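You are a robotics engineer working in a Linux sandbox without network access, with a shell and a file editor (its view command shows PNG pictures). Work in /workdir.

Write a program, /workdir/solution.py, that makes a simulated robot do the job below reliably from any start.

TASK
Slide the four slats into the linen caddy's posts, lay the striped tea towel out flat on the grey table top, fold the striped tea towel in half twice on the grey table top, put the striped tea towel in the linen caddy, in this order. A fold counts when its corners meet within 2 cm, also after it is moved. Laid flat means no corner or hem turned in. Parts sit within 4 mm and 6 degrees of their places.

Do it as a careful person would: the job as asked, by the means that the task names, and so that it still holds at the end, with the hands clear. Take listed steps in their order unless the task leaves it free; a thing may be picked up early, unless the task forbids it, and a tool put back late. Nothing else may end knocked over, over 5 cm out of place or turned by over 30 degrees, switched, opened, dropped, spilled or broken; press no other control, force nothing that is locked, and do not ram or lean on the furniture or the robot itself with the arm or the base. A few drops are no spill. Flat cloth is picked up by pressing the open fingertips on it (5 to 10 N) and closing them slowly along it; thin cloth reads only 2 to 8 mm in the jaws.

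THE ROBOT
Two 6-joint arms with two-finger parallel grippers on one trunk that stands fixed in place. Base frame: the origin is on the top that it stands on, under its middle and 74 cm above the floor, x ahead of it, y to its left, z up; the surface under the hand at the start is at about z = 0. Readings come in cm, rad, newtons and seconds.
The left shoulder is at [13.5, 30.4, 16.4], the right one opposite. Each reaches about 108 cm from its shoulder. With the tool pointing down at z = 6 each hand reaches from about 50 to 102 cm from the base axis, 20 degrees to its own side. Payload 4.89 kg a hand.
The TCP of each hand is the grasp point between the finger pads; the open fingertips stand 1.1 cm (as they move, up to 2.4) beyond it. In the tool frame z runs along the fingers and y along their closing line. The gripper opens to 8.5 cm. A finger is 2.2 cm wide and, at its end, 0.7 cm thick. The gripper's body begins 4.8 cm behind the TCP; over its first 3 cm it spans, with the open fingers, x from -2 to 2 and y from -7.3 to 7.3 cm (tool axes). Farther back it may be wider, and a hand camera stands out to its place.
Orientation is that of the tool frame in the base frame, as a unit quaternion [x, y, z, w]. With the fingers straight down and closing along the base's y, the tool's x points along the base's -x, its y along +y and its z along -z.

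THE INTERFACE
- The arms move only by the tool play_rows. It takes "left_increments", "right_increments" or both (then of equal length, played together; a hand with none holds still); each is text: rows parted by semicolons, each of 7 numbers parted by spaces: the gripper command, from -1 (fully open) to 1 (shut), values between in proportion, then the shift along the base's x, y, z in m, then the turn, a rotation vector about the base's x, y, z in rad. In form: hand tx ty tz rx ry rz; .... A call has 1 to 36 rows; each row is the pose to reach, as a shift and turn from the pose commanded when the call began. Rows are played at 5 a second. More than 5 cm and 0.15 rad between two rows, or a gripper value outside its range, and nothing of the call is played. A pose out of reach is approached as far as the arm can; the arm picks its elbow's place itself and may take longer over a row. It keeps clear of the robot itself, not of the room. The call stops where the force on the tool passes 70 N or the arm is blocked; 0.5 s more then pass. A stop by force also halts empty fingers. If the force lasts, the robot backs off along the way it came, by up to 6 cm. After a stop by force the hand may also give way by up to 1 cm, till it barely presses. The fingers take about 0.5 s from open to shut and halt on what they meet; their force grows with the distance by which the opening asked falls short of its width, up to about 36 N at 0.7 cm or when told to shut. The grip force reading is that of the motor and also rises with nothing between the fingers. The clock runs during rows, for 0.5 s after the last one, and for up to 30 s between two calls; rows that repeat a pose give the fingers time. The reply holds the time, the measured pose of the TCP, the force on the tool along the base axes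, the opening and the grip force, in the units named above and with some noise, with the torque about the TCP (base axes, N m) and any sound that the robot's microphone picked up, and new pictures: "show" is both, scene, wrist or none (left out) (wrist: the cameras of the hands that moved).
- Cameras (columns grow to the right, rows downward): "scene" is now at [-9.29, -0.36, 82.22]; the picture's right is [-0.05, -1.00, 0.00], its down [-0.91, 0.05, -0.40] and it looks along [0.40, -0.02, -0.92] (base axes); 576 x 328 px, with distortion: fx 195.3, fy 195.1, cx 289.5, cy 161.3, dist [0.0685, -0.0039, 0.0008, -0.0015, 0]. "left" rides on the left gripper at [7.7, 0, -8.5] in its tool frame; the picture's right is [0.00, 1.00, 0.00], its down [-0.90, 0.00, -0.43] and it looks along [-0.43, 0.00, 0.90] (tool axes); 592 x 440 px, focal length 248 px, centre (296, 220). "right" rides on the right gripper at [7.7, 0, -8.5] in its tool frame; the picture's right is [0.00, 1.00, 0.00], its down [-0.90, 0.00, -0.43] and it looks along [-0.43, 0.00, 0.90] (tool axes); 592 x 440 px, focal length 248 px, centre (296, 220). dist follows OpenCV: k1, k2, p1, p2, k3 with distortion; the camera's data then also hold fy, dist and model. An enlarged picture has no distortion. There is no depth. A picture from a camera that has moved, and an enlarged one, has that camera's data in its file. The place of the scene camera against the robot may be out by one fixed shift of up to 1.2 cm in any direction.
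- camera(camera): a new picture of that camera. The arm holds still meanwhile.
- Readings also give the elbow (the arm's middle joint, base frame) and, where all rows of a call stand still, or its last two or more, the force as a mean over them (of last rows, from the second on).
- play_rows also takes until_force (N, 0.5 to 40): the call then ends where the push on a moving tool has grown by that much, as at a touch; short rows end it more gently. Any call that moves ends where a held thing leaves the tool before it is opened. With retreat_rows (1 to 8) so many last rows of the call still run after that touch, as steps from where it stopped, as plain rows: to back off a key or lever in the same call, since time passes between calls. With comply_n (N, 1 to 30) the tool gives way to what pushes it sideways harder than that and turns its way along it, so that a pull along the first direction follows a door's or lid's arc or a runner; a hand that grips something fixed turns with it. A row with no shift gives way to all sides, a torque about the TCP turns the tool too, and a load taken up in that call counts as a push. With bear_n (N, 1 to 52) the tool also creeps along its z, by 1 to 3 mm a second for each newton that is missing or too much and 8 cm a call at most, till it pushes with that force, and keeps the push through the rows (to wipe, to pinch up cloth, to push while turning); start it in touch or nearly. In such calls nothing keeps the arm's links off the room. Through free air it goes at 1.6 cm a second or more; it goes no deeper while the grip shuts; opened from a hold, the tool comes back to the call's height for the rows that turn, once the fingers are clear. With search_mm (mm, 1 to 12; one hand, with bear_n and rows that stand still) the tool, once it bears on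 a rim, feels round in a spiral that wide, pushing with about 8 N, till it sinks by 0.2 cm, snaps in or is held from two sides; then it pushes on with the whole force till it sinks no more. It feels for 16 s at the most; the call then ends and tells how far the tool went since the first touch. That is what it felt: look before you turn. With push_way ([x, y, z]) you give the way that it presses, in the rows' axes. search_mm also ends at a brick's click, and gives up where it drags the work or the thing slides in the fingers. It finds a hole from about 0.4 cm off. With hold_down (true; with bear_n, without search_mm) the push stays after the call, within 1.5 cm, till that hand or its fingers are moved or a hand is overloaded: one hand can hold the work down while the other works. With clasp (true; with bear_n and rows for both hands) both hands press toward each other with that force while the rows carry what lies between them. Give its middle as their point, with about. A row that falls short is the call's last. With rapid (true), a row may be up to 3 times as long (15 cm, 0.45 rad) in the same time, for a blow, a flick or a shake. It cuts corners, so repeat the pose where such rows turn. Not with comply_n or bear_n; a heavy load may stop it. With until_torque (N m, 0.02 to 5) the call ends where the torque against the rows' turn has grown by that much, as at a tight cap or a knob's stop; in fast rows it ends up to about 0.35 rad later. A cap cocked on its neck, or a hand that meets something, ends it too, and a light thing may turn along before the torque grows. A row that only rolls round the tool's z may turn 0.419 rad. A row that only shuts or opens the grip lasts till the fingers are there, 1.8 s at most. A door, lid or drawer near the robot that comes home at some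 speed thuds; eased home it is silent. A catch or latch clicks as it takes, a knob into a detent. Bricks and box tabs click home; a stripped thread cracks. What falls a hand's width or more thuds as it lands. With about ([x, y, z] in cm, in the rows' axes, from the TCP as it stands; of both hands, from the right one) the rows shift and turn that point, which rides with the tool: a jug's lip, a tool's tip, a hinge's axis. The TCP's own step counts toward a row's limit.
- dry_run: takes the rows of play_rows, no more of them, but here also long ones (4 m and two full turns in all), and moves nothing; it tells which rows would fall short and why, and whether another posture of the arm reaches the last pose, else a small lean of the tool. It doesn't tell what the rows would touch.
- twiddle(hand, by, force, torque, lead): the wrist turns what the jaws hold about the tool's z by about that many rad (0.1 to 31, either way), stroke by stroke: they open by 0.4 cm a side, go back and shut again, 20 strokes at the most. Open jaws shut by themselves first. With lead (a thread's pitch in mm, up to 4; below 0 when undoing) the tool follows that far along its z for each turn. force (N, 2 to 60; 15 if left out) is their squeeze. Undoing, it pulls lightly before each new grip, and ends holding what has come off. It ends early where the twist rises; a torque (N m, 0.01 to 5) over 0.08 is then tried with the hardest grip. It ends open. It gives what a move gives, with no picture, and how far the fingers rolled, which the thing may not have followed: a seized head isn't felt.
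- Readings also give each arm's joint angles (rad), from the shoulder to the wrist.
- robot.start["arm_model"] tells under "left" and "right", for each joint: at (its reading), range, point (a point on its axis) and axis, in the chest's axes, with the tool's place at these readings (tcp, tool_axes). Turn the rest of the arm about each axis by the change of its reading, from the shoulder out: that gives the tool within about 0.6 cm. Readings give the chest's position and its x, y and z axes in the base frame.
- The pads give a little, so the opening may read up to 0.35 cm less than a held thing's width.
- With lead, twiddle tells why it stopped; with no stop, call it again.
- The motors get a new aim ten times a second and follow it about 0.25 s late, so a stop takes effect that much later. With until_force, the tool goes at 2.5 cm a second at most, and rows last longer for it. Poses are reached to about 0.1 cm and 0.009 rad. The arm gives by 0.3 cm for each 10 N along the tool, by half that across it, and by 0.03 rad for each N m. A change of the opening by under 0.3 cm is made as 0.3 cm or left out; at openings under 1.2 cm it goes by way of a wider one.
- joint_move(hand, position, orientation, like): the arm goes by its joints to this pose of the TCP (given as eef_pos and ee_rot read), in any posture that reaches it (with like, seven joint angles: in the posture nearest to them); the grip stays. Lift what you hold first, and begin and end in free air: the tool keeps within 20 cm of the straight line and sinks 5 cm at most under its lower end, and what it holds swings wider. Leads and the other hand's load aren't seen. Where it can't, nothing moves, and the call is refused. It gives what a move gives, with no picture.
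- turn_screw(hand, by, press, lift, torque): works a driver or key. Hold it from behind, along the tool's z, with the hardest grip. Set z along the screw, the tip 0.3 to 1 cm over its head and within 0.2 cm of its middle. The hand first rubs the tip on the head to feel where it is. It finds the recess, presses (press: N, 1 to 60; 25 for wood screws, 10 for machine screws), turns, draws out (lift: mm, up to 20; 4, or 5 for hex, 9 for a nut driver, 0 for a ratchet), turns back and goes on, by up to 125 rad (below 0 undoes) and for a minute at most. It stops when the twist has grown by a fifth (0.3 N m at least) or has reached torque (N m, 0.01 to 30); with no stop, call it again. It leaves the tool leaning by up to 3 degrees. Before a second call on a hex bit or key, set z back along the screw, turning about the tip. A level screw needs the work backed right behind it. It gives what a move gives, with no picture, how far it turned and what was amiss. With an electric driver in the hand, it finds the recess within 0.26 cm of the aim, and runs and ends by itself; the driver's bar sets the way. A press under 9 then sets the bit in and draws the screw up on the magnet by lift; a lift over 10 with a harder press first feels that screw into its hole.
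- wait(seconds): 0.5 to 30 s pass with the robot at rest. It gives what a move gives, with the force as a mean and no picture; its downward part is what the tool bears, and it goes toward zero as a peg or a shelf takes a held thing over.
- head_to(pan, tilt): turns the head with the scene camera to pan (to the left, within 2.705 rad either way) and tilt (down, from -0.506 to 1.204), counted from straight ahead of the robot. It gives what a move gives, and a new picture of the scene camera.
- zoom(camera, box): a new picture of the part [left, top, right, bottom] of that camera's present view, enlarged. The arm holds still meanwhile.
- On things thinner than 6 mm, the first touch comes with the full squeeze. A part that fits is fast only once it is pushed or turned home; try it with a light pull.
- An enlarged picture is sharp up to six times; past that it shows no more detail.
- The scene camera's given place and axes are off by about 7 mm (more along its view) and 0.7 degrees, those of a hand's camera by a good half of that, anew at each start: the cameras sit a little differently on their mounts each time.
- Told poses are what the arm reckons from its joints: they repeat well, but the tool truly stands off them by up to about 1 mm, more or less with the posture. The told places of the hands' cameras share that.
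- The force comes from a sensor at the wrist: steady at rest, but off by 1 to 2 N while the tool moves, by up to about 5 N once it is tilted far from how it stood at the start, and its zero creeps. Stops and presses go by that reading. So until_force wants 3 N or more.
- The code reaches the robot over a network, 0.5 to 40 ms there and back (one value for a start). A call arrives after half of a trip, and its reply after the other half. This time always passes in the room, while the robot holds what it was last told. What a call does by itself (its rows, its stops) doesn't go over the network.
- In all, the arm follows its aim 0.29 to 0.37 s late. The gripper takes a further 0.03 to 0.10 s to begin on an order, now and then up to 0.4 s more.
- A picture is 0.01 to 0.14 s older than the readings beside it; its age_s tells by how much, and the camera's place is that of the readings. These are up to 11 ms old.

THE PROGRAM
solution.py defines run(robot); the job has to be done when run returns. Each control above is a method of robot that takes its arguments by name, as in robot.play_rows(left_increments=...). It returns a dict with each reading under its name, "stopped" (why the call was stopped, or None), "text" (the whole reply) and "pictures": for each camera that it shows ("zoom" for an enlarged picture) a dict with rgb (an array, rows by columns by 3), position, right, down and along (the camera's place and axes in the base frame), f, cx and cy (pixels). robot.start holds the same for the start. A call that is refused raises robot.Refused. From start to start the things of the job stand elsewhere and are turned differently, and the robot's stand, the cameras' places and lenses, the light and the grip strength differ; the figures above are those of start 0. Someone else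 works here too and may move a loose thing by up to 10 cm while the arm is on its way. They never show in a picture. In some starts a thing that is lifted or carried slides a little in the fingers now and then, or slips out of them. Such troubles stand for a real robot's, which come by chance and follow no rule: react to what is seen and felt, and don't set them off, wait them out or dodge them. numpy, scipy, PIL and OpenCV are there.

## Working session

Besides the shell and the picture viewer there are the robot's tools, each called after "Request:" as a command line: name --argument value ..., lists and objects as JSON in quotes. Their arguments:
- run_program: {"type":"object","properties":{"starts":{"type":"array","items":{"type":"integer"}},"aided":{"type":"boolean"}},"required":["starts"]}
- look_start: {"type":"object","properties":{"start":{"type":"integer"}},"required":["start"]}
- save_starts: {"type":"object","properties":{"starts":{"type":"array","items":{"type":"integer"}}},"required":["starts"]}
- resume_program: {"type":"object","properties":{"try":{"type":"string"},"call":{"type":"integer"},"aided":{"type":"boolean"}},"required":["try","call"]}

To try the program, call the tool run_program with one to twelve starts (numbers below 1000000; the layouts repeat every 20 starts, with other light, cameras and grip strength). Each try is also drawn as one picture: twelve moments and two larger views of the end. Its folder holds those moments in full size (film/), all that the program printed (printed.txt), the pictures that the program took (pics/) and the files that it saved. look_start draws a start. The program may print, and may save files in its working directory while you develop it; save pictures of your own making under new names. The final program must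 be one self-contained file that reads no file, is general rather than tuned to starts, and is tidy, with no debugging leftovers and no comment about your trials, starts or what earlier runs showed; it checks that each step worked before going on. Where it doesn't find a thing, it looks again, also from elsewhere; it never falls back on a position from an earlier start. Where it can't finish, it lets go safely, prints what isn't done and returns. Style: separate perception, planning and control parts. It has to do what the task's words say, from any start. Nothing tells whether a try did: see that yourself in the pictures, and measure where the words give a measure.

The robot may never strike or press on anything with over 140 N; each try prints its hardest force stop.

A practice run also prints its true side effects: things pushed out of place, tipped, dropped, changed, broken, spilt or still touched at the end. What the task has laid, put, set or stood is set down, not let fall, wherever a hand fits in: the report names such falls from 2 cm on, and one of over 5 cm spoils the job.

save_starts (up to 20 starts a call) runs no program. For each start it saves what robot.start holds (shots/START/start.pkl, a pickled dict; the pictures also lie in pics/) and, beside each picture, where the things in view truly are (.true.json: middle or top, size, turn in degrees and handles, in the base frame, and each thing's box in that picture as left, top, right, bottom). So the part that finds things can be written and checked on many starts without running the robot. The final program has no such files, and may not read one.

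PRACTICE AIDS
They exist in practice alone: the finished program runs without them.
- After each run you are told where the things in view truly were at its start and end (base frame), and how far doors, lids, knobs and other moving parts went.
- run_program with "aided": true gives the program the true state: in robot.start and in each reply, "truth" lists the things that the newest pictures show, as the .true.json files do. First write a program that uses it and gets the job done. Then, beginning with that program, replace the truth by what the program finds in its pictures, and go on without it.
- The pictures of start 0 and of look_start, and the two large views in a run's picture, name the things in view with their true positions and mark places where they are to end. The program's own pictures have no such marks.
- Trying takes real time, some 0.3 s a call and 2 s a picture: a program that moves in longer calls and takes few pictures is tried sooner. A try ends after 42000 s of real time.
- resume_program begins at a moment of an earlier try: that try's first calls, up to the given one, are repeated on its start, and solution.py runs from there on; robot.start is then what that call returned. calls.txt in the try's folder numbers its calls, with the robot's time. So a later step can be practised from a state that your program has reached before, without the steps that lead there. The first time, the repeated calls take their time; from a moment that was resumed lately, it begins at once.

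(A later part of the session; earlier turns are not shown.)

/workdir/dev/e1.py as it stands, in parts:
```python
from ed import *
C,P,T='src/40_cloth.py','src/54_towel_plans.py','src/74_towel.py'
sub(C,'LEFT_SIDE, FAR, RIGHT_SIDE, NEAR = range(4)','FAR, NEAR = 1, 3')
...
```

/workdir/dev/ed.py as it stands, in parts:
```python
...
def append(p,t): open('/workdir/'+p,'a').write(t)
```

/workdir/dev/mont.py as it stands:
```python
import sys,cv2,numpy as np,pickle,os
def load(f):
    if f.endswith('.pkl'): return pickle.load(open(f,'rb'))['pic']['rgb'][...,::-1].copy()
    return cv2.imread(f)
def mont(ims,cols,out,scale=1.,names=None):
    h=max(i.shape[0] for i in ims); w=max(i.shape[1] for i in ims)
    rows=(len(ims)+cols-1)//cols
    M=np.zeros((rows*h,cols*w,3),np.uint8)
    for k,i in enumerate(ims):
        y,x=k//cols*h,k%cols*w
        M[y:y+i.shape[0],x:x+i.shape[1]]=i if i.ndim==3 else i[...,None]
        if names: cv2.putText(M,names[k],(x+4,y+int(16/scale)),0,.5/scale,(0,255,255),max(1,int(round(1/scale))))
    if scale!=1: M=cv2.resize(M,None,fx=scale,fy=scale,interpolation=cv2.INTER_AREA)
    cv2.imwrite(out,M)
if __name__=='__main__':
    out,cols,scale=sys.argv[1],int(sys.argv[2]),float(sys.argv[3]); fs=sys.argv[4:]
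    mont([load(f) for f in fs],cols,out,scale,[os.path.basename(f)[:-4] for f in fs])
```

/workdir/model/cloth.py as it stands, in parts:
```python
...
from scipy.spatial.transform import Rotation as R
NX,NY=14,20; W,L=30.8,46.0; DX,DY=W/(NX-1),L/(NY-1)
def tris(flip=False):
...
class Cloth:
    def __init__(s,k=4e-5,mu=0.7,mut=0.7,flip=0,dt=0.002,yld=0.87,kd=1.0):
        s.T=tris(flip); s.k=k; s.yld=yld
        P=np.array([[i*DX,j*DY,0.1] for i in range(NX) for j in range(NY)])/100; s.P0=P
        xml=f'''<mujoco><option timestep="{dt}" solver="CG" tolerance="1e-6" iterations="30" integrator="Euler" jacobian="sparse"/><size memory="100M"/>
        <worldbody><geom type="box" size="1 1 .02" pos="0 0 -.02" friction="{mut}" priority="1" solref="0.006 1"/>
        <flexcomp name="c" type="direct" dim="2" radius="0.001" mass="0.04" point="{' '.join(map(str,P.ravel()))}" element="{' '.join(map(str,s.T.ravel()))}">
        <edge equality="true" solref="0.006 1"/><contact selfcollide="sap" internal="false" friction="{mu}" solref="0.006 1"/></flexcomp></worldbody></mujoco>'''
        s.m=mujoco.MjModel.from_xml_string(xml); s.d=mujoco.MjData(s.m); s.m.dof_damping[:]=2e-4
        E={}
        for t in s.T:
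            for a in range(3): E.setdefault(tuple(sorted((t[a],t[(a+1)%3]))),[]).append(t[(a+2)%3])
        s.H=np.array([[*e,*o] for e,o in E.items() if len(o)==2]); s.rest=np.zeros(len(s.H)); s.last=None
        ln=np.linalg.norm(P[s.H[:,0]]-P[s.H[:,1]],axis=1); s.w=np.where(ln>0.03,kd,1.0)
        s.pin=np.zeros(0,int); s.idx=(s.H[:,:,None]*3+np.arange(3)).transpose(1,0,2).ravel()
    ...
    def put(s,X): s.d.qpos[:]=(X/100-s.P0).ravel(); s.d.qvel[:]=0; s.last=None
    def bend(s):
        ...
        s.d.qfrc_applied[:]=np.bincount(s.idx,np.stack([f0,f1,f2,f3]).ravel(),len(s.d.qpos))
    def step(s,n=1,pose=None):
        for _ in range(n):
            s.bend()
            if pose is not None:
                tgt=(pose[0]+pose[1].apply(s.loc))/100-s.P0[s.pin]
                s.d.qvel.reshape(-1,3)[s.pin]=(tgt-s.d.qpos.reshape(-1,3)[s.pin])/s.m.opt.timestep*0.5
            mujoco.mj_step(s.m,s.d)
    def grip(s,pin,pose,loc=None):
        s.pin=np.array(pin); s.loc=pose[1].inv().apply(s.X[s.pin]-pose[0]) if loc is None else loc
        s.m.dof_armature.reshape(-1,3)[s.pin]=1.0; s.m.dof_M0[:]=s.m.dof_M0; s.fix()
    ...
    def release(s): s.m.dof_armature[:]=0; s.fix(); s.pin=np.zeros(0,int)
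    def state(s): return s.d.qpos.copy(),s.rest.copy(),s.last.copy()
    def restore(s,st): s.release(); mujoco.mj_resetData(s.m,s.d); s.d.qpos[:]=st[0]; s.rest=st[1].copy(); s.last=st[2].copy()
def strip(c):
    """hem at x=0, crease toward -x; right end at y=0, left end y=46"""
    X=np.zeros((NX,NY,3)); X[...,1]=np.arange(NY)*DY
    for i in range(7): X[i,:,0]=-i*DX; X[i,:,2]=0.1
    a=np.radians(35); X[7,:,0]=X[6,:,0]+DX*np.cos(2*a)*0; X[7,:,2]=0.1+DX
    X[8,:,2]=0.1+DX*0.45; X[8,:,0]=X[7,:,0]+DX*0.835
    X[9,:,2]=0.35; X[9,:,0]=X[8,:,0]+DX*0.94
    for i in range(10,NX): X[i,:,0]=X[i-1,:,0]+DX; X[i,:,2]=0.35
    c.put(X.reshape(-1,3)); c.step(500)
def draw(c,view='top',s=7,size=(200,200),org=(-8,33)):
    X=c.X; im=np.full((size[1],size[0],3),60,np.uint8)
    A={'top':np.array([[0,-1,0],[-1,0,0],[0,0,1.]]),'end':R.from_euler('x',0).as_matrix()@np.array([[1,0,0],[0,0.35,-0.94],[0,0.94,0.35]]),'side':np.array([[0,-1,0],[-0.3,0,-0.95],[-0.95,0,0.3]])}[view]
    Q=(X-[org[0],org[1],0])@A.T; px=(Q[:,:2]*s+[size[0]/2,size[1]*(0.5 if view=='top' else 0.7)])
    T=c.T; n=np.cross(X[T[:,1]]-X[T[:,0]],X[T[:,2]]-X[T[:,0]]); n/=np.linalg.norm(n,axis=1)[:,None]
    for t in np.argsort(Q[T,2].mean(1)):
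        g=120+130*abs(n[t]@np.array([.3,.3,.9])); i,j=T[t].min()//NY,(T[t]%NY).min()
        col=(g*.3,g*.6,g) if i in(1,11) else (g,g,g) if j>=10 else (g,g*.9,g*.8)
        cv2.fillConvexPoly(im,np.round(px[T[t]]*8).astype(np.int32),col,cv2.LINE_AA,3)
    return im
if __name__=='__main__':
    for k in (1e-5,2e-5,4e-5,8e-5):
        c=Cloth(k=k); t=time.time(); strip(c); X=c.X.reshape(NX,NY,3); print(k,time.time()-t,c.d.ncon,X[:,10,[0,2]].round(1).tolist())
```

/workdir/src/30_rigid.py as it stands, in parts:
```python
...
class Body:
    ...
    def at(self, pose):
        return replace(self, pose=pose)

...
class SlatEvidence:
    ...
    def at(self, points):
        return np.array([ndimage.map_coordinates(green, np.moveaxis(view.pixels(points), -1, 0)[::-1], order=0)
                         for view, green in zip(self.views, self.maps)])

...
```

```bash
cd /workdir/model; python - <<'E'
s=open('cloth.py').read()
a=s.index("        xml=f'''"); b=s.index("        s.m=mujoco")
s=s[:a]+'''        bodies=''.join(f'<body name="v{i}" pos="{p[0]} {p[1]} {p[2]}"><joint type="slide" axis="1 0 0"/><joint type="slide" axis="0 1 0"/><joint type="slide" axis="0 0 1"/><geom type="sphere" size="0.001" mass="1.43e-4" contype="0" conaffinity="1"/></body>' for i,p in enumerate(P))
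        xml=f\'\'\'<mujoco><option timestep="{dt}" solver="CG" tolerance="1e-7" iterations="25" integrator="Euler" jacobian="sparse" cone="elliptic" impratio="3"/><size memory="100M"/>
        <worldbody><geom type="plane" size="1 1 .02" friction="{mut}" priority="1" solref="0.006 1" contype="1" conaffinity="0"/>{bodies}</worldbody>
        <deformable><flex name="c" dim="2" radius="0.001" body="{' '.join(f'v{i}' for i in range(len(P)))}" element="{' '.join(map(str,s.T.ravel()))}">
        <contact selfcollide="none" internal="false" contype="0" conaffinity="0"/></flex></deformable><equality><flex flex="c" solref="0.005 1"/></equality></mujoco>\'\'\'
        s.mu=mu; s.n=0; G=np.array([(i,j) for i in range(NX) for j in range(NY)]); s.far=np.abs(G[:,None,None]-G[s.T][None]).max(-1).min(-1)>=2
        s.side=np.zeros(s.far.shape); s.slip=np.zeros(s.far.shape+(3,))
'''+s[b:]
s=s.replace('''    def step(s,n=1,pose=None):''','''    def contact(s):
        X=s.P0+s.d.qpos.reshape(-1,3); V=s.d.qvel.reshape(-1,3); dt=s.m.opt.timestep
        if s.n%8==0:
            C=X[s.T].mean(1); near=((X**2).sum(1)[:,None]+(C**2).sum(1)-2*X@C.T<0.021**2)&s.far
            s.side[~near]=0; s.v,s.t=np.nonzero(near); s.tv=s.T[s.t]
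        s.n+=1; v,t=s.v,s.t
        if not len(v): return
        A=X[s.T[:,0]]; e1=X[s.T[:,1]]-A; e2=X[s.T[:,2]]-A; n=np.cross(e1,e2); n/=np.linalg.norm(n,axis=1)[:,None]
        inv=np.linalg.inv(np.stack([e1,e2,n],2)); q=np.einsum('nij,nj->ni',inv[t],X[v]-A[t])
        inside=(q[:,0]>-.03)&(q[:,1]>-.03)&(q[:,0]+q[:,1]<1.03); sd=s.side[v,t]
        sd=np.where(~inside|(sd==0)|(np.abs(q[:,2])>0.006),np.sign(q[:,2]),sd); s.side[v,t]=sd
        on=inside&(sd*q[:,2]<0.002); s.slip[v[~on],t[~on]]=0
        v,t,q,sd=v[on],t[on],q[on],sd[on]
        if not len(v): return
        b=np.c_[1-q[:,0]-q[:,1],q[:,:2]]; nn=n[t]*sd[:,None]; rel=V[v]-np.einsum('ni,nij->nj',b,V[s.T[t]]); vn=(rel*nn).sum(1)
        w=1/np.bincount(v)[v]
        N=np.maximum(w*(4.0*(0.002-sd*q[:,2])-0.006*vn),0); vt=rel-vn[:,None]*nn
        u=s.slip[v,t]+vt*dt; u-=(u*nn).sum(1)[:,None]*nn; f=w[:,None]*(2.0*u+0.004*vt); sc=np.minimum(1,s.mu*N/(np.linalg.norm(f,axis=1)+1e-12))[:,None]
        s.slip[v,t]=u*sc; F=N[:,None]*nn-f*sc; out=s.d.qfrc_applied.reshape(-1,3)
        np.add.at(out,v,F); np.add.at(out,s.T[t].ravel(),-(b[:,:,None]*F[:,None]).reshape(-1,3))
    def step(s,n=1,pose=None):''').replace("            s.bend()\n","            s.bend(); s.contact()\n").replace("s.last=st[2].copy()","s.last=st[2].copy(); s.side[:]=0; s.slip[:]=0; s.n=0")
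open('cloth.py','w').write(s)
E
timeout 500 python cloth.py
```

```text
1e-05 0.7131426334381104 140 [[0.0, 0.1], [-2.4, 0.1], [-4.7, 0.1], [-7.1, 0.1], [-9.5, 0.1], [-11.8, 0.1], [-14.2, 0.1], [-13.5, 2.4], [-12.4, 0.3], [-10.0, 0.3], [-7.6, 0.3], [-5.3, 0.3], [-2.9, 0.3], [-0.5, 0.3]]
2e-05 0.7124161720275879 140 [[0.0, 0.1], [-2.4, 0.1], [-4.7, 0.1], [-7.1, 0.1], [-9.5, 0.1], [-11.8, 0.1], [-14.2, 0.1], [-14.1, 2.5], [-12.3, 0.9], [-10.0, 0.3], [-7.6, 0.3], [-5.3, 0.3], [-2.9, 0.3], [-0.5, 0.3]]
4e-05 0.7038741111755371 140 [[0.0, 0.1], [-2.4, 0.1], [-4.7, 0.1], [-7.1, 0.1], [-9.5, 0.1], [-11.8, 0.1], [-14.2, 0.1], [-14.2, 2.5], [-12.2, 1.2], [-10.0, 0.3], [-7.6, 0.3], [-5.3, 0.3], [-2.9, 0.3], [-0.5, 0.3]]
8e-05 0.7133567333221436 140 [[-0.0, 0.1], [-2.4, 0.1], [-4.7, 0.1], [-7.1, 0.1], [-9.5, 0.1], [-11.8, 0.1], [-14.2, 0.1], [-14.4, 2.4], [-12.2, 1.6], [-10.0, 0.7], [-7.6, 0.3], [-5.3, 0.3], [-2.9, 0.3], [-0.5, 0.3]]
```

```bash
cd /workdir/model; grep -h -B1 "STAGE fold1" ../runs/072_*/log.txt | grep TOWEL | cut -c1-60; python - <<'E'
s=open('cloth.py').read()
s=s.replace("NX,NY=14,20","NX,NY=15,22").replace("mass=\"1.43e-4\"","mass=\"1.25e-4\"").replace("ln>0.03","ln>0.028")
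a=s.index("    for i in range(7): X"); b=s.index("    c.put(X.resh")
s=s[:a]+'''    for i in range(8): X[i,:,0]=-i*DX; X[i,:,2]=0.1
    X[8,:,0]=X[7,:,0]+DX*np.cos(.5); X[8,:,2]=0.1+DX*np.sin(.5)
    X[9,:,2]=0.35; X[9,:,0]=X[8,:,0]+DX*0.93
    for i in range(10,NX): X[i,:,0]=X[i-1,:,0]+DX; X[i,:,2]=0.35
'''+s[b:]
s=s.replace("i in(1,11)","i in(1,12)").replace("(1e-5,2e-5,4e-5,8e-5)","(1e-5,2e-5,4e-5,8e-5,1.6e-4)")
open('cloth.py','w').write(s)
E
timeout 500 python cloth.py
```

```text
TOWEL  area 0.52 size [15.38 45.79 15.69 47.15] uneven 0.6 o
TOWEL  area 0.53 size [15.69 46.06 15.38 46.9 ] uneven 0.6 o
TOWEL  area 0.52 size [15.83 45.71 15.2  47.11] uneven 0.6 o
TOWEL  area 0.52 size [15.66 45.98 15.47 46.6 ] uneven 0.8 o
TOWEL  area 0.52 size [15.44 46.25 15.61 46.71] uneven 0.6 o
TOWEL  area 0.53 size [15.82 45.95 15.38 47.05] uneven 0.5 o
TOWEL  area 0.53 size [15.7  46.28 15.6  47.  ] uneven 0.8 o
TOWEL  area 0.53 size [15.77 46.19 16.04 46.6 ] uneven 0.6 o
TOWEL  area 0.53 size [15.85 45.77 15.88 46.7 ] uneven 0.7 o
TOWEL  area 0.52 size [15.46 45.89 15.23 46.93] uneven 1.1 o
1e-05 0.727914571762085 176 [[0.0, 0.1], [-2.2, 0.1], [-4.4, 0.1], [-6.6, 0.1], [-8.8, 0.1], [-11.0, 0.1], [-13.2, 0.1], [-15.4, 0.1], [-13.4, 1.0], [-11.4, 0.3], [-9.2, 0.3], [-7.0, 0.3], [-4.8, 0.3], [-2.6, 0.3], [-0.4, 0.3]]
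2e-05 0.7407395839691162 176 [[0.0, 0.1], [-2.2, 0.1], [-4.4, 0.1], [-6.6, 0.1], [-8.8, 0.1], [-11.0, 0.1], [-13.2, 0.1], [-15.4, 0.1], [-13.4, 1.0], [-11.4, 0.3], [-9.2, 0.3], [-7.0, 0.3], [-4.8, 0.3], [-2.6, 0.3], [-0.4, 0.3]]
4e-05 0.7643556594848633 176 [[0.0, 0.1], [-2.2, 0.1], [-4.4, 0.1], [-6.6, 0.1], [-8.8, 0.1], [-11.0, 0.1], [-13.2, 0.1], [-15.4, 0.1], [-13.4, 0.9], [-11.3, 0.3], [-9.1, 0.3], [-6.9, 0.3], [-4.7, 0.3], [-2.5, 0.3], [-0.3, 0.3]]
8e-05 0.7736876010894775 174 [[0.0, 0.1], [-2.2, 0.1], [-4.4, 0.1], [-6.6, 0.1], [-8.8, 0.1], [-11.0, 0.1], [-13.2, 0.1], [-15.4, 0.1], [-13.4, 0.9], [-11.2, 0.7], [-9.1, 0.3], [-6.9, 0.3], [-4.7, 0.3], [-2.5, 0.3], [-0.3, 0.3]]
0.00016 0.7927923202514648 155 [[0.0, 0.1], [-2.2, 0.1], [-4.4, 0.1], [-6.6, 0.1], [-8.8, 0.1], [-11.0, 0.1], [-13.2, 0.1], [-15.4, 0.3], [-13.4, 1.1], [-11.2, 0.9], [-9.0, 0.5], [-6.8, 0.3], [-4.6, 0.3], [-2.4, 0.3], [-0.2, 0.3]]
```

```bash
cd /workdir/model; cat > f2.py <<'E'
from cloth import *
from scipy.ndimage import uniform_filter1d
import sys; sys.path.insert(0,'../dev')
from mont import mont
def pose(h): return np.array(h[:3]),R.from_euler('ZYX',[h[5] if len(h)>5 else 0,h[4],h[3]])
def run(c,ways,step=2.2,film=None):
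    rows=[np.array(ways[0],float)]
    for a,b in zip(ways,ways[1:]):
        a,b=np.array(a,float),np.array(b,float); n=max(int(np.ceil(max(np.linalg.norm((b-a)[:3]),32*np.linalg.norm((b-a)[3:]))/step))+1,1)
        n=min(n,max(3,int(np.linalg.norm((b-a)[:3])/step)+3)); rows+=[a+(b-a)*(k+1)/n for k in range(n)]
    rows=np.array(rows+[rows[-1]]*2); t=np.arange(0,len(rows)-1,0.05); Q=np.column_stack([np.interp(t,np.arange(len(rows)),r) for r in rows.T]); Q=uniform_filter1d(Q,25,axis=0,mode='nearest')
    marks=set(np.linspace(0,len(Q)-1,7).astype(int)[1:])
    for k,q in enumerate(Q):
        c.step(5,pose(q))
        if film is not None and k in marks: film.append(draw(c,'end',size=(170,170),s=6,org=(-8,30)))
def fold(c,col,arch,film=None,step=2.2):
    x=-(col+.5)*DX; h0=[x,DY,0.25,1.3,0,0]
    pin=[i*NY+j for i in (col,col+1,NX-1-col,NX-2-col) for j in (0,1)]
    loc=np.array([[(.5 if i in(col,NX-1-col) else -.5)*DX,(-.1 if i<7 else .1),(1-j)*DY] for i in (col,col+1,NX-1-col,NX-2-col) for j in (0,1)])
    c.grip(pin,pose(h0),loc); y1=L-DY-0.1
    ways=[h0,[x,DY,0.9,1.3,0,0]]+[[x-a[1],DY+a[0]*(y1-DY),a[2],a[3],a[4],a[5] if len(a)>5 else 0] for a in arch]
    run(c,ways,step,film); c.release(); c.step(400)
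    X=c.X.reshape(NX,NY,3); cs=X[[0,0,-1,-1],[0,-1,0,-1]]
    return np.linalg.norm(cs[:,None]-cs,axis=-1).max(),X[7,0]-X[7,-1],X[0,-1]-[0,L,0],X[...,2].max()
LAID=(1,0,1.6,-1.05,0)
def old(b,early=0,inset=0): return [(0.2,0,10,.6,0),(.5,.3*inset,18.5,0,-early*b),(.7,.6*inset,15,-.9,-(1+early)*b/2),(.85,inset,11,-1.25,-b),(.96,.8*inset,6,-1.15,0),LAID]
_S={}
def trial(a):
    name,par,col,arch=a; key=str(par)
    if key not in _S: c=Cloth(**par); strip(c); _S[key]=(c,c.state())
    c,st=_S[key]; c.restore(st); film=[]; r=fold(c,col,arch,film); top=draw(c,size=(190,170),s=6,org=(-8,34))
    cv2.putText(top,name,(2,12),0,.4,(0,255,255)); return name,r,film[2:]+[top]
def batch(jobs,full=True,n=8,out='../v/a.png'):
    from multiprocessing import Pool
    ims=[]
    with Pool(2) as p:
        for name,r,film in p.imap(trial,jobs):
            print(name,'corners %.1f'%r[0],'crease',r[1].round(1),'drag',r[2][:2].round(1),'top %.1f'%r[3],flush=True); ims+=film if full else film[-1:]
    mont(ims,10 if full else n,out)
if __name__=='__main__':
    batch([(f'k{k*1e5:.0f} f{f} b{b}',dict(k=k,flip=f),2,old(b)) for k in (2e-5,4e-5,8e-5) for f in (0,1) for b in (0,.6)])
E
time timeout 560 python f2.py
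```

```text
k2 f0 b0 corners 4.2 crease [ 0.3 -0.1  0.2] drag [-0.1  0.2] top 2.3
k2 f0 b0.6 corners 4.1 crease [ 0.5 -0.   0.2] drag [-0.1  0.3] top 2.3
k2 f1 b0 corners 6.3 crease [ 0.5 -0.2  0.2] drag [-0.1  0.2] top 2.3
k2 f1 b0.6 corners 0.8 crease [ 0.5 -0.1  0.2] drag [-0.2  0.3] top 2.3
k4 f0 b0 corners 0.8 crease [ 0.3 -0.2  0.2] drag [-0.1  0.3] top 2.3
k4 f0 b0.6 corners 0.9 crease [ 0.4 -0.2  0.2] drag [-0.2  0.4] top 2.3
k4 f1 b0 corners 0.8 crease [ 0.4 -0.3  0.2] drag [-0.1  0.3] top 2.3
k4 f1 b0.6 corners 0.8 crease [ 0.5 -0.3  0.3] drag [-0.2  0.3] top 2.3
k8 f0 b0 corners 1.1 crease [ 0.4 -0.5  0.2] drag [-0.1  0.4] top 2.3
k8 f0 b0.6 corners 1.1 crease [ 0.4 -0.4  0.2] drag [-0.2  0.5] top 2.3
k8 f1 b0 corners 0.9 crease [ 0.3 -0.6  0.4] drag [-0.1  0.3] top 2.3
k8 f1 b0.6 corners 0.9 crease [ 0.4 -0.5  0.4] drag [-0.2  0.4] top 2.3
real	1m1.186s
user	1m59.812s
sys	0m0.210s
```

View /workdir/v/a.png

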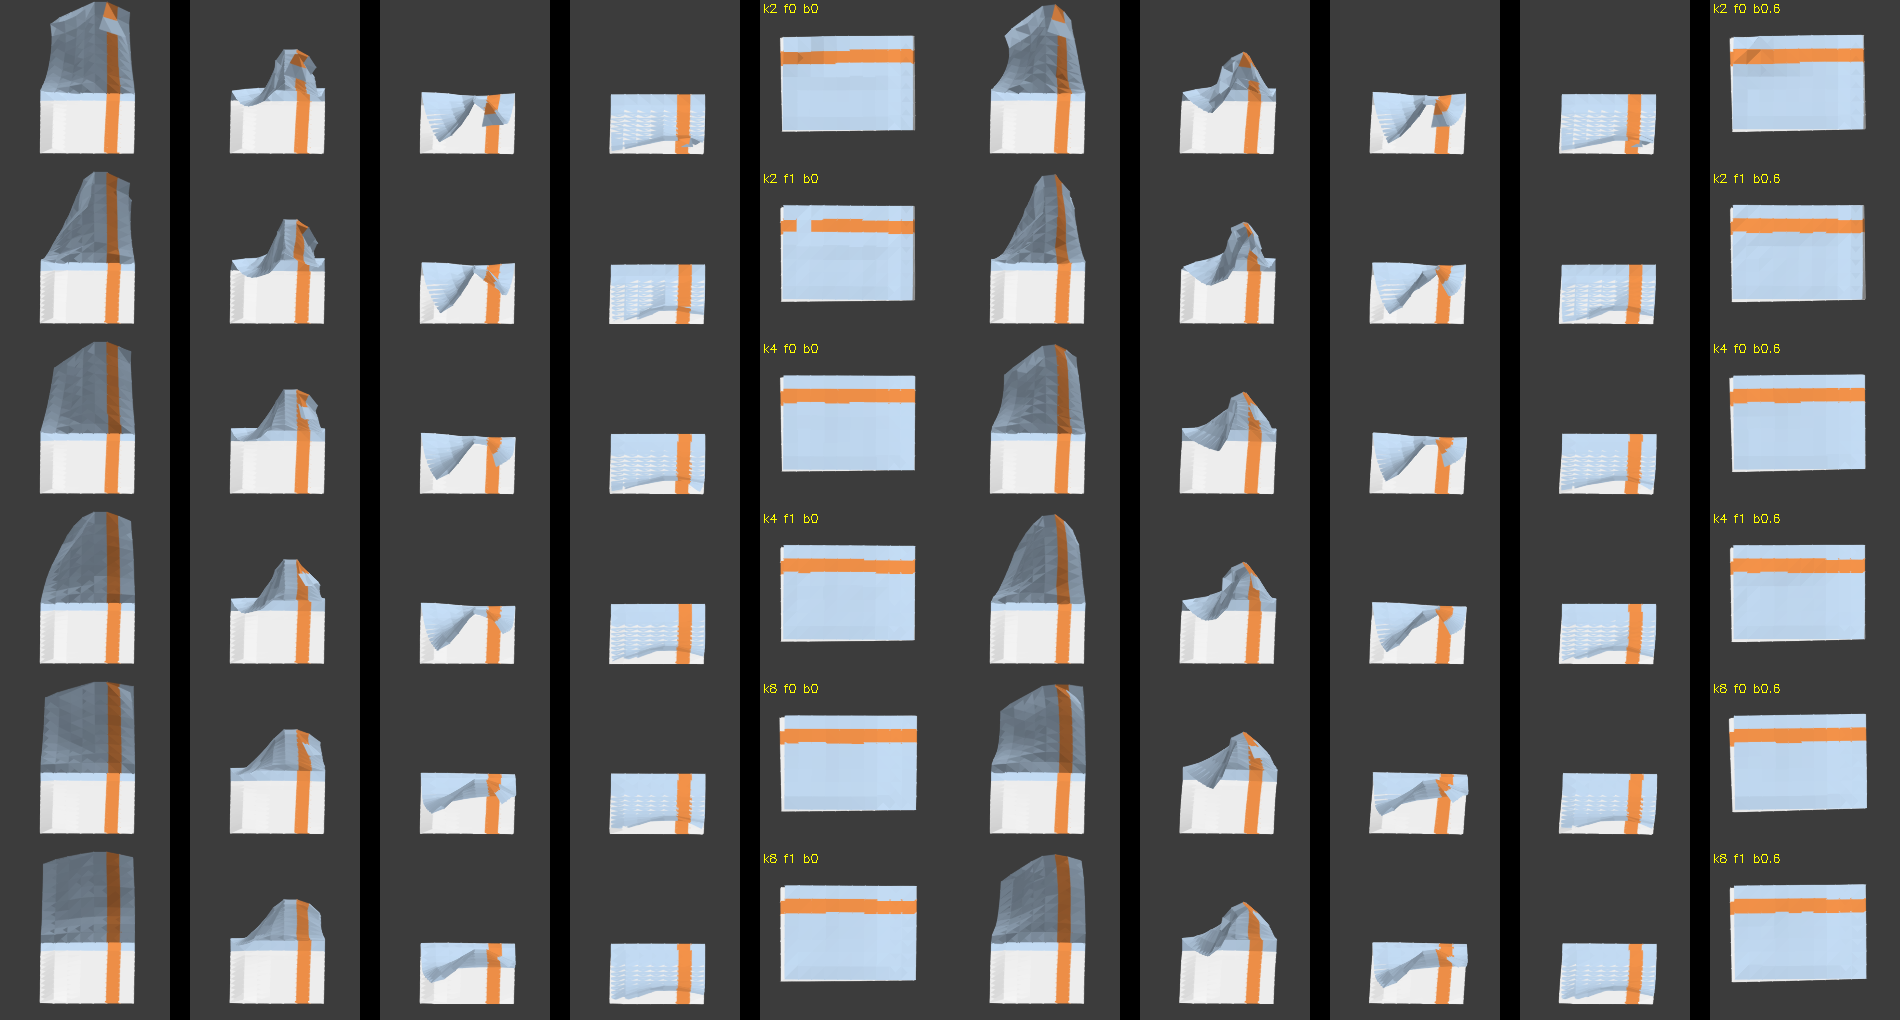

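```bash
cd /workdir/model; cat > s1.py <<'E'
from f2 import *
batch([(f'k{k*1e5:.0f} mu{mu} f{f} b{b}',dict(k=k,flip=f,mu=mu,mut=1.0),2,old(b)) for mu in (1.1,2.0) for k in (1e-5,2e-5,4e-5) for f in (0,1) for b in (0,.6)],full=False)
E
time timeout 560 python s1.py
```

```text
k1 mu1.1 f0 b0 corners 3.4 crease [0.7 0.  0.4] drag [-0.1  0.3] top 2.3
k1 mu1.1 f0 b0.6 corners 3.7 crease [2.9 0.1 0.8] drag [-0.1  0.4] top 2.6
k1 mu1.1 f1 b0 corners 2.0 crease [ 0.6 -0.3  0.1] drag [-0.1  0.3] top 2.3
k1 mu1.1 f1 b0.6 corners 2.1 crease [ 4.4 -0.6  2.4] drag [-0.3  0.4] top 2.5
k2 mu1.1 f0 b0 corners 4.2 crease [ 0.5 -0.1  0.2] drag [-0.1  0.3] top 2.3
k2 mu1.1 f0 b0.6 corners 4.9 crease [ 0.6 -0.   0.3] drag [-0.2  0.4] top 2.3
k2 mu1.1 f1 b0 corners 6.4 crease [ 1.9 -0.1  1. ] drag [-0.1  0.3] top 2.3
k2 mu1.1 f1 b0.6 corners 0.9 crease [3.4 0.  0.6] drag [-0.2  0.4] top 2.7
k4 mu1.1 f0 b0 corners 1.0 crease [ 0.4 -0.2  0.2] drag [-0.1  0.3] top 2.3
k4 mu1.1 f0 b0.6 corners 1.8 crease [ 1.  -0.4  0.4] drag [-0.2  0.5] top 2.3
k4 mu1.1 f1 b0 corners 0.8 crease [ 0.4 -0.4  0.3] drag [-0.1  0.3] top 2.3
k4 mu1.1 f1 b0.6 corners 1.6 crease [ 1.2 -0.4  0.2] drag [-0.3  0.4] top 2.3
k1 mu2.0 f0 b0 corners 3.6 crease [ 1.6 -0.4  0.9] drag [-0.1  0.4] top 2.3
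k1 mu2.0 f0 b0.6 corners 3.9 crease [ 1.5 -0.3  1. ] drag [-0.1  0.5] top 2.4
k1 mu2.0 f1 b0 corners 6.9 crease [ 5.4 -2.5  0.2] drag [-0.1  0.4] top 3.4
k1 mu2.0 f1 b0.6 corners 6.9 crease [ 5.3 -1.5  0.3] drag [-0.2  0.5] top 3.2
k2 mu2.0 f0 b0 corners 3.9 crease [ 0.9 -0.2  1. ] drag [-0.1  0.4] top 2.3
k2 mu2.0 f0 b0.6 corners 4.0 crease [ 4.4 -1.3 -0. ] drag [-0.1  0.5] top 4.0
k2 mu2.0 f1 b0 corners 1.4 crease [ 1.  -0.2  1.1] drag [-0.2  0.3] top 2.3
k2 mu2.0 f1 b0.6 corners 1.2 crease [ 5.9 -1.1  0.3] drag [-0.1  0.4] top 3.9
k4 mu2.0 f0 b0 corners 1.0 crease [ 0.4 -0.4  0.3] drag [-0.1  0.4] top 2.3
k4 mu2.0 f0 b0.6 corners 1.5 crease [ 3.9 -1.   0.3] drag [-0.2  0.6] top 3.8
k4 mu2.0 f1 b0 corners 0.9 crease [ 0.5 -0.6  0.3] drag [-0.1  0.3] top 2.3
k4 mu2.0 f1 b0.6 corners 1.0 crease [ 4.4 -1.4  0.3] drag [-0.2  0.5] top 3.8
real	2m2.483s
user	4m1.791s
sys	0m0.461s
```

View /workdir/v/a.png

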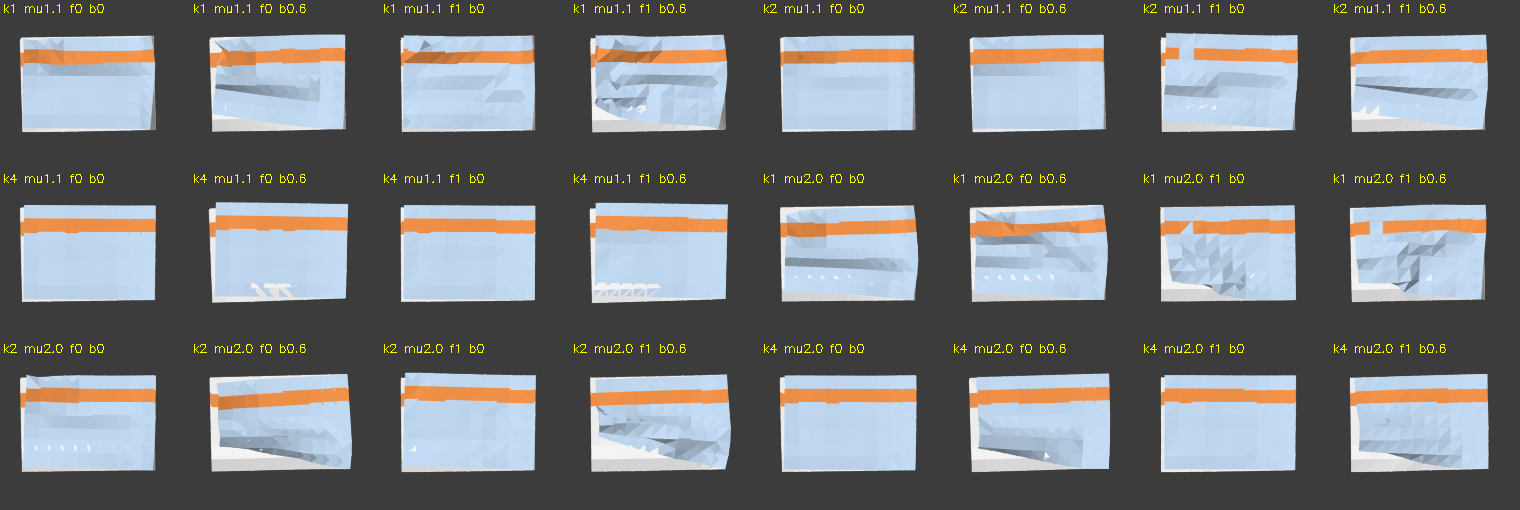

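```bash
cd /workdir/model; sed -i 's/np.cos(.5)/np.cos(.8)/; s/np.sin(.5)/np.sin(.8)/; s/X\[9,:,2\]=0.35; X\[9,:,0\]=X\[8,:,0\]+DX\*0.93/X[9,:,2]=1.1; X[9,:,0]=X[8,:,0]+DX*0.964/; s/for i in range(10,NX): X\[i,:,0\]=X\[i-1,:,0\]+DX;/for i in range(10,NX): X[i,:,0]=X[i-1,:,0]+DX*(.94 if i==10 else 1);/' cloth.py; timeout 100 python cloth.py | cut -c1-250 | head -3; cat > s2.py <<'E'
from f2 import *
P=[dict(k=1.2e-5,flip=1,mu=2,mut=1.),dict(k=2e-5,flip=0,mu=2,mut=1.),dict(k=2e-5,flip=1,mu=2,mut=1.,yld=.6),dict(k=3e-5,flip=2,mu=2,mut=1.)]
A={
'old0':old(0),
'pos.4':old(-.4),
'inset6':[(0.2,0,10,.6,0),(.5,2,17,0,0),(.7,5,13,-.6,0),(.82,6,8,-1,0),(.92,2,4,-1.05,0),(.97,0,3,-1.05,0),LAID],
'inset6pos':[(0.2,0,10,.6,0),(.5,2,17,0,.2),(.7,5,13,-.6,.4),(.82,6,8,-1,.4),(.92,2,4,-1.05,.4),(.97,0,3,-1.05,.3),LAID],
'over3':[(0.2,0,10,.6,0),(.5,0,18,0,0),(.7,1,14,-.6,0),(.85,2,9,-1,0),(.93,0,5,-1.05,.2),(.96,-3,3.5,-1.05,.3),(.98,-3,2.6,-1.05,.2),LAID],
'low':[(0.15,0,9,.6,0),(.3,1,12,0,0),(.42,2,9,-.7,0),(.55,3,5,-1.05,0),(.7,2,3.5,-1.05,0),(.95,0,3,-1.05,0),LAID],
'low6':[(0.1,0,7,.6,0),(.25,2,10,0,0),(.35,4,8,-.7,0.2),(.45,6,5,-1.05,0.3),(.7,3,3.5,-1.05,0.3),(.95,0,3,-1.05,0.2),LAID],
'vlow':[(0.05,0,4,.6,0),(.15,0,6,0,0),(.25,0,5,-.7,0),(.4,0,3.5,-1.05,0),(.95,0,3,-1.05,0),LAID],
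}
if __name__=='__main__': batch([(f'{n} {i}',p,2,a) for n,a in A.items() for i,p in enumerate(P)],full=False)
E
time timeout 560 python s2.py
```

```text
1e-05 0.7882349491119385 176 [[0.0, 0.1], [-2.2, 0.1], [-4.4, 0.1], [-6.6, 0.1], [-8.8, 0.1], [-11.0, 0.1], [-13.2, 0.1], [-15.4, 0.1], [-13.7, 1.5], [-11.8, 0.3], [-9.6, 0.3], [-7.4, 0.3], [-5.2, 0.3], [-3.0, 0.3], [-0.8, 0.3]]
2e-05 0.8010573387145996 176 [[0.0, 0.1], [-2.2, 0.1], [-4.4, 0.1], [-6.6, 0.1], [-8.8, 0.1], [-11.0, 0.1], [-13.2, 0.1], [-15.4, 0.1], [-13.7, 1.5], [-11.8, 0.3], [-9.6, 0.3], [-7.4, 0.3], [-5.2, 0.3], [-3.0, 0.3], [-0.8, 0.3]]
4e-05 0.8377425670623779 176 [[0.0, 0.1], [-2.2, 0.1], [-4.4, 0.1], [-6.6, 0.1], [-8.8, 0.1], [-11.0, 0.1], [-13.2, 0.1], [-15.4, 0.1], [-13.8, 1.6], [-11.7, 0.8], [-9.6, 0.3], [-7.4, 0.3], [-5.2, 0.3], [-3.0, 0.3], [-0.8, 0.3]]
old0 0 corners 7.4 crease [ 6.5 -1.6  0.3] drag [-0.1  0.4] top 4.4
old0 1 corners 4.2 crease [ 1.7 -1.1  1.4] drag [-0.1  0.6] top 2.3
old0 2 corners 7.4 crease [ 6.8 -2.2  0.2] drag [-0.   0.4] top 3.5
old0 3 corners 1.8 crease [ 6.8 -6.9  0.5] drag [-0.1  0.4] top 3.7
pos.4 0 corners 7.6 crease [ 6.7 -1.8  0.2] drag [0.  0.4] top 4.3
pos.4 1 corners 3.8 crease [ 0.9 -0.9  2.1] drag [-0.   0.6] top 2.5
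pos.4 2 corners 7.5 crease [ 5.  -1.5  0.3] drag [-0.1  0.5] top 3.8
pos.4 3 corners 6.6 crease [ 6.7 -6.9  0.6] drag [-0.1  0.4] top 4.0
inset6 0 corners 4.7 crease [ 0.2 -1.6  0.5] drag [0.2 0.4] top 4.0
inset6 1 corners 4.4 crease [-0.1 -1.1  1.6] drag [0.2 0.4] top 2.3
inset6 2 corners 6.7 crease [ 0.  -2.   0.7] drag [0.2 0.8] top 3.1
inset6 3 corners 7.2 crease [ 6.5 -7.4  0.6] drag [0.1 0.3] top 4.1
inset6pos 0 corners 7.9 crease [ 0.3 -0.6  1.1] drag [0.3 0.4] top 4.1
inset6pos 1 corners 7.2 crease [ 0.5 -0.2  1. ] drag [0.2 0.4] top 3.5
inset6pos 2 corners 7.9 crease [ 0.9 -1.8  0.9] drag [0.1 0.5] top 6.1
inset6pos 3 corners 8.9 crease [ 6.3 -7.   2.1] drag [0.2 0.4] top 4.4
over3 0 corners 6.4 crease [ 4.7 -0.3  0.1] drag [-0.2  0.6] top 4.4
over3 1 corners 3.7 crease [4.2 0.3 0.2] drag [-0.1  0.7] top 2.7
over3 2 corners 6.4 crease [4.8 0.1 0.1] drag [-0.2  0.6] top 3.1
over3 3 corners 2.8 crease [ 8.  -6.4  0.6] drag [-0.5  0.6] top 3.1
low 0 corners 7.1 crease [ 0.6 -2.2  0.2] drag [0.  0.4] top 3.9
low 1 corners 7.2 crease [-0.1 -1.4  1.1] drag [0.2 0.6] top 2.0
low 2 corners 7.4 crease [ 0.8 -1.8  0.2] drag [0.  0.4] top 3.9
low 3 corners 6.9 crease [ 6.7 -7.6  0.6] drag [0.  0.4] top 3.5
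low6 0 corners 7.4 crease [ 0.4 -1.6  0.6] drag [0.  0.7] top 1.8
low6 1 corners 7.0 crease [ 0.1 -1.2  1.8] drag [0.1 0.5] top 2.0
low6 2 corners 8.0 crease [ 4.8 -5.3 -0. ] drag [0.2 0.7] top 4.3
low6 3 corners 7.0 crease [ 0.  -1.   1.2] drag [0.1 0.4] top 3.6
vlow 0 corners 8.0 crease [ 5.4 -7.3 -0. ] drag [0.1 0.9] top 7.9
vlow 1 corners 7.2 crease [ 0.3 -1.4  0.6] drag [-0.1  1.1] top 1.8
vlow 2 corners 9.5 crease [ 5.7 -8.6 -0. ] drag [0.4 1.7] top 3.6
vlow 3 corners 7.1 crease [ 6.8 -7.6  0.6] drag [-0.1  0.6] top 2.1
real	2m32.223s
user	4m57.828s
sys	0m0.161s
```

View /workdir/v/a.png

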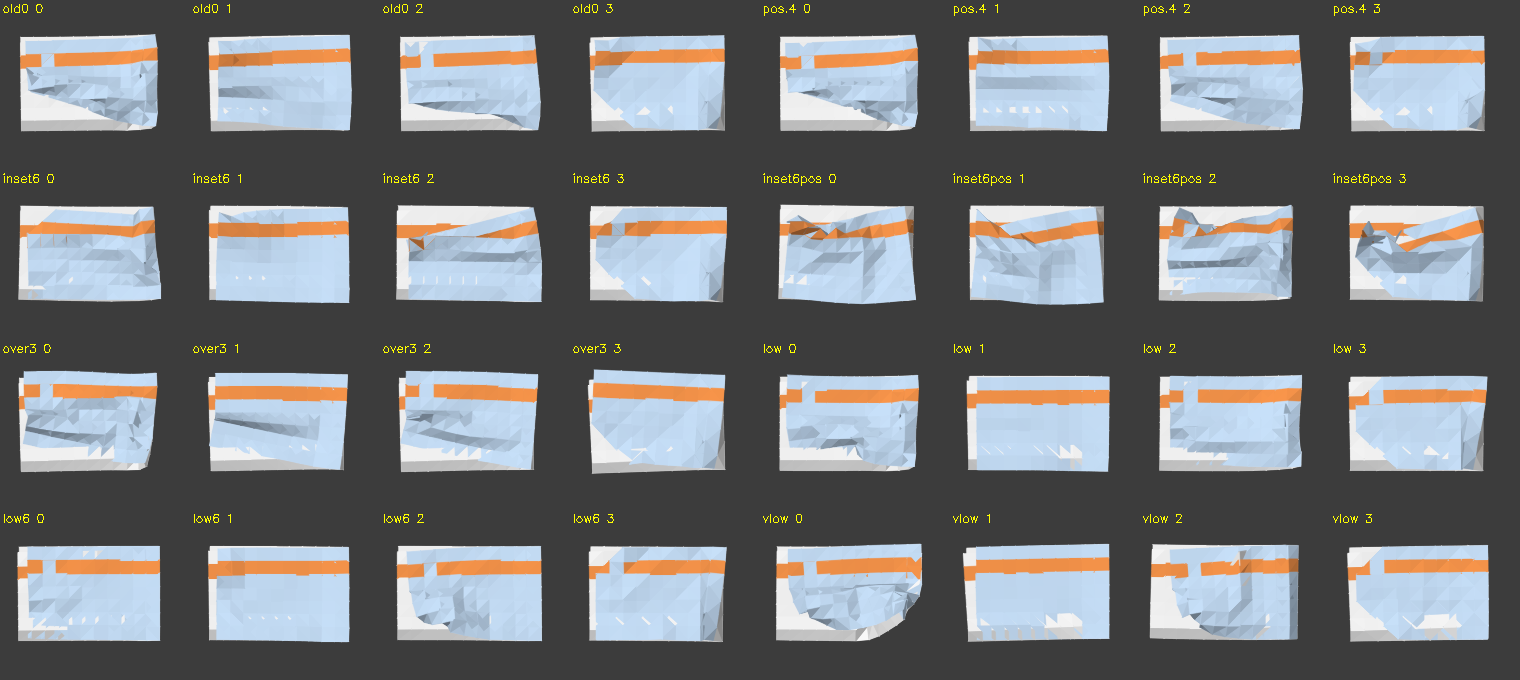

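```bash
cd /workdir/model; cat > s3.py <<'E'
from f2 import *
P=[dict(k=1.2e-5,flip=1,mu=2,mut=1.),dict(k=2e-5,flip=0,mu=2,mut=1.),dict(k=2e-5,flip=1,mu=1.5,mut=1.,yld=.6),dict(k=3e-5,flip=1,mu=2,mut=1.)]
def ins(i,b=0): return [(0.2,0,10,.6,0),(.5,i/3,17,0,0),(.68,.85*i,13,-.6,b),(.8,i,8,-1,b),(.91,i/3,4.5,-1.05,b),(.97,0,3.2,-1.05,b),LAID]
def low(i,b=0): return [(0.12,0,8,.6,0),(.3,i/3,13,0,0),(.45,.8*i,11,-.7,b),(.58,i,7,-1.05,b),(.78,i/2,4.5,-1.05,b),(.96,0,3.2,-1.05,b),LAID]
A={'c1 old':(1,old(0)),'c1 ins6':(1,ins(6)),'c1 ins9':(1,ins(9)),'c1 low6':(1,low(6)),'c1 low9':(1,low(9)),'c1 ins6neg':(1,ins(6,-.3)),'c0 ins9':(0,ins(9)),'c0 low9':(0,low(9))}
if __name__=='__main__': batch([(f'{n} {i}',p,*a) for n,a in A.items() for i,p in enumerate(P)],full=False)
E
time timeout 560 python s3.py
```

```text
c1 old 0 corners 3.8 crease [10.3 -5.2 -0. ] drag [-0.3  0.5] top 4.4
c1 old 1 corners 2.1 crease [ 4.4 -0.9  0.3] drag [-0.2  0.7] top 3.5
c1 old 2 corners 1.2 crease [ 8.3 -1.7  0.3] drag [-0.2  0.5] top 4.1
c1 old 3 corners 2.1 crease [ 7.5 -2.3  0.3] drag [-0.2  0.6] top 3.8
c1 ins6 0 corners 3.9 crease [ 0.7 -1.2  2.1] drag [0.  0.4] top 4.1
c1 ins6 1 corners 1.8 crease [-0.1 -1.4  1.6] drag [0.1 0.6] top 1.9
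c1 ins6 2 corners 1.4 crease [ 0.2 -0.9  1.2] drag [-0.   0.4] top 3.8
c1 ins6 3 corners 1.7 crease [ 0.  -1.6  1. ] drag [0.1 0.5] top 1.9
c1 ins9 0 corners 5.2 crease [-0.  -1.7  0.6] drag [0.4 0.6] top 2.7
c1 ins9 1 corners 1.6 crease [-0.7 -0.6  0.5] drag [0.5 0.3] top 2.3
c1 ins9 2 corners 1.0 crease [-0.5 -1.1  0.2] drag [0.6 0.2] top 2.4
c1 ins9 3 corners 1.5 crease [-0.  -1.3  1.2] drag [0.1 0.4] top 2.1
c1 low6 0 corners 3.9 crease [ 0.2 -1.3  0.8] drag [0.1 0.3] top 4.5
c1 low6 1 corners 2.0 crease [-0.1 -1.6  1.2] drag [0.2 0.7] top 1.8
c1 low6 2 corners 1.6 crease [-0.5 -1.9  0.8] drag [0.6 0.6] top 2.0
c1 low6 3 corners 2.3 crease [ 0.2 -1.9  1.2] drag [0.  0.9] top 1.5
c1 low9 0 corners 4.6 crease [ 0.2 -2.8  1.3] drag [0.6 0.4] top 2.9
c1 low9 1 corners 1.7 crease [ 0.1 -1.2  2. ] drag [0.2 0.5] top 2.2
c1 low9 2 corners 2.0 crease [-0.  -1.8  1.2] drag [0.2 0.6] top 1.8
c1 low9 3 corners 2.2 crease [ 0.1 -2.   1.3] drag [0.1 1. ] top 1.6
c1 ins6neg 0 corners 4.2 crease [-0.4 -2.2  1.3] drag [0.5 0.6] top 3.6
c1 ins6neg 1 corners 1.9 crease [-0.  -1.6  1.6] drag [0.1 0.8] top 1.9
c1 ins6neg 2 corners 1.5 crease [ 0.1 -1.3  1.2] drag [0.  0.5] top 2.1
c1 ins6neg 3 corners 1.6 crease [ 0.2 -1.4  1.7] drag [0.  0.6] top 2.0
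c0 ins9 0 corners 1.3 crease [-0.2 -1.9  1.6] drag [0.1 0.4] top 3.8
c0 ins9 1 corners 2.7 crease [-1.5 -3.2  0.3] drag [1.1 1.5] top 2.0
c0 ins9 2 corners 1.5 crease [ 0.4 -0.8  1.3] drag [-0.   0.4] top 2.3
c0 ins9 3 corners 1.6 crease [-0.  -1.6  1.1] drag [0.2 0.5] top 1.9
c0 low9 0 corners 1.6 crease [ 0.  -2.6  0.3] drag [0.1 0.4] top 6.6
c0 low9 1 corners 2.4 crease [ 4.  -2.3  3.1] drag [0.1 1. ] top 3.2
c0 low9 2 corners 1.6 crease [ 0.1 -1.4  0.3] drag [0.  0.4] top 4.0
c0 low9 3 corners 1.9 crease [ 0.4 -2.   0.8] drag [0.1 0.4] top 3.9
real	2m30.739s
user	4m57.559s
sys	0m0.230s
```

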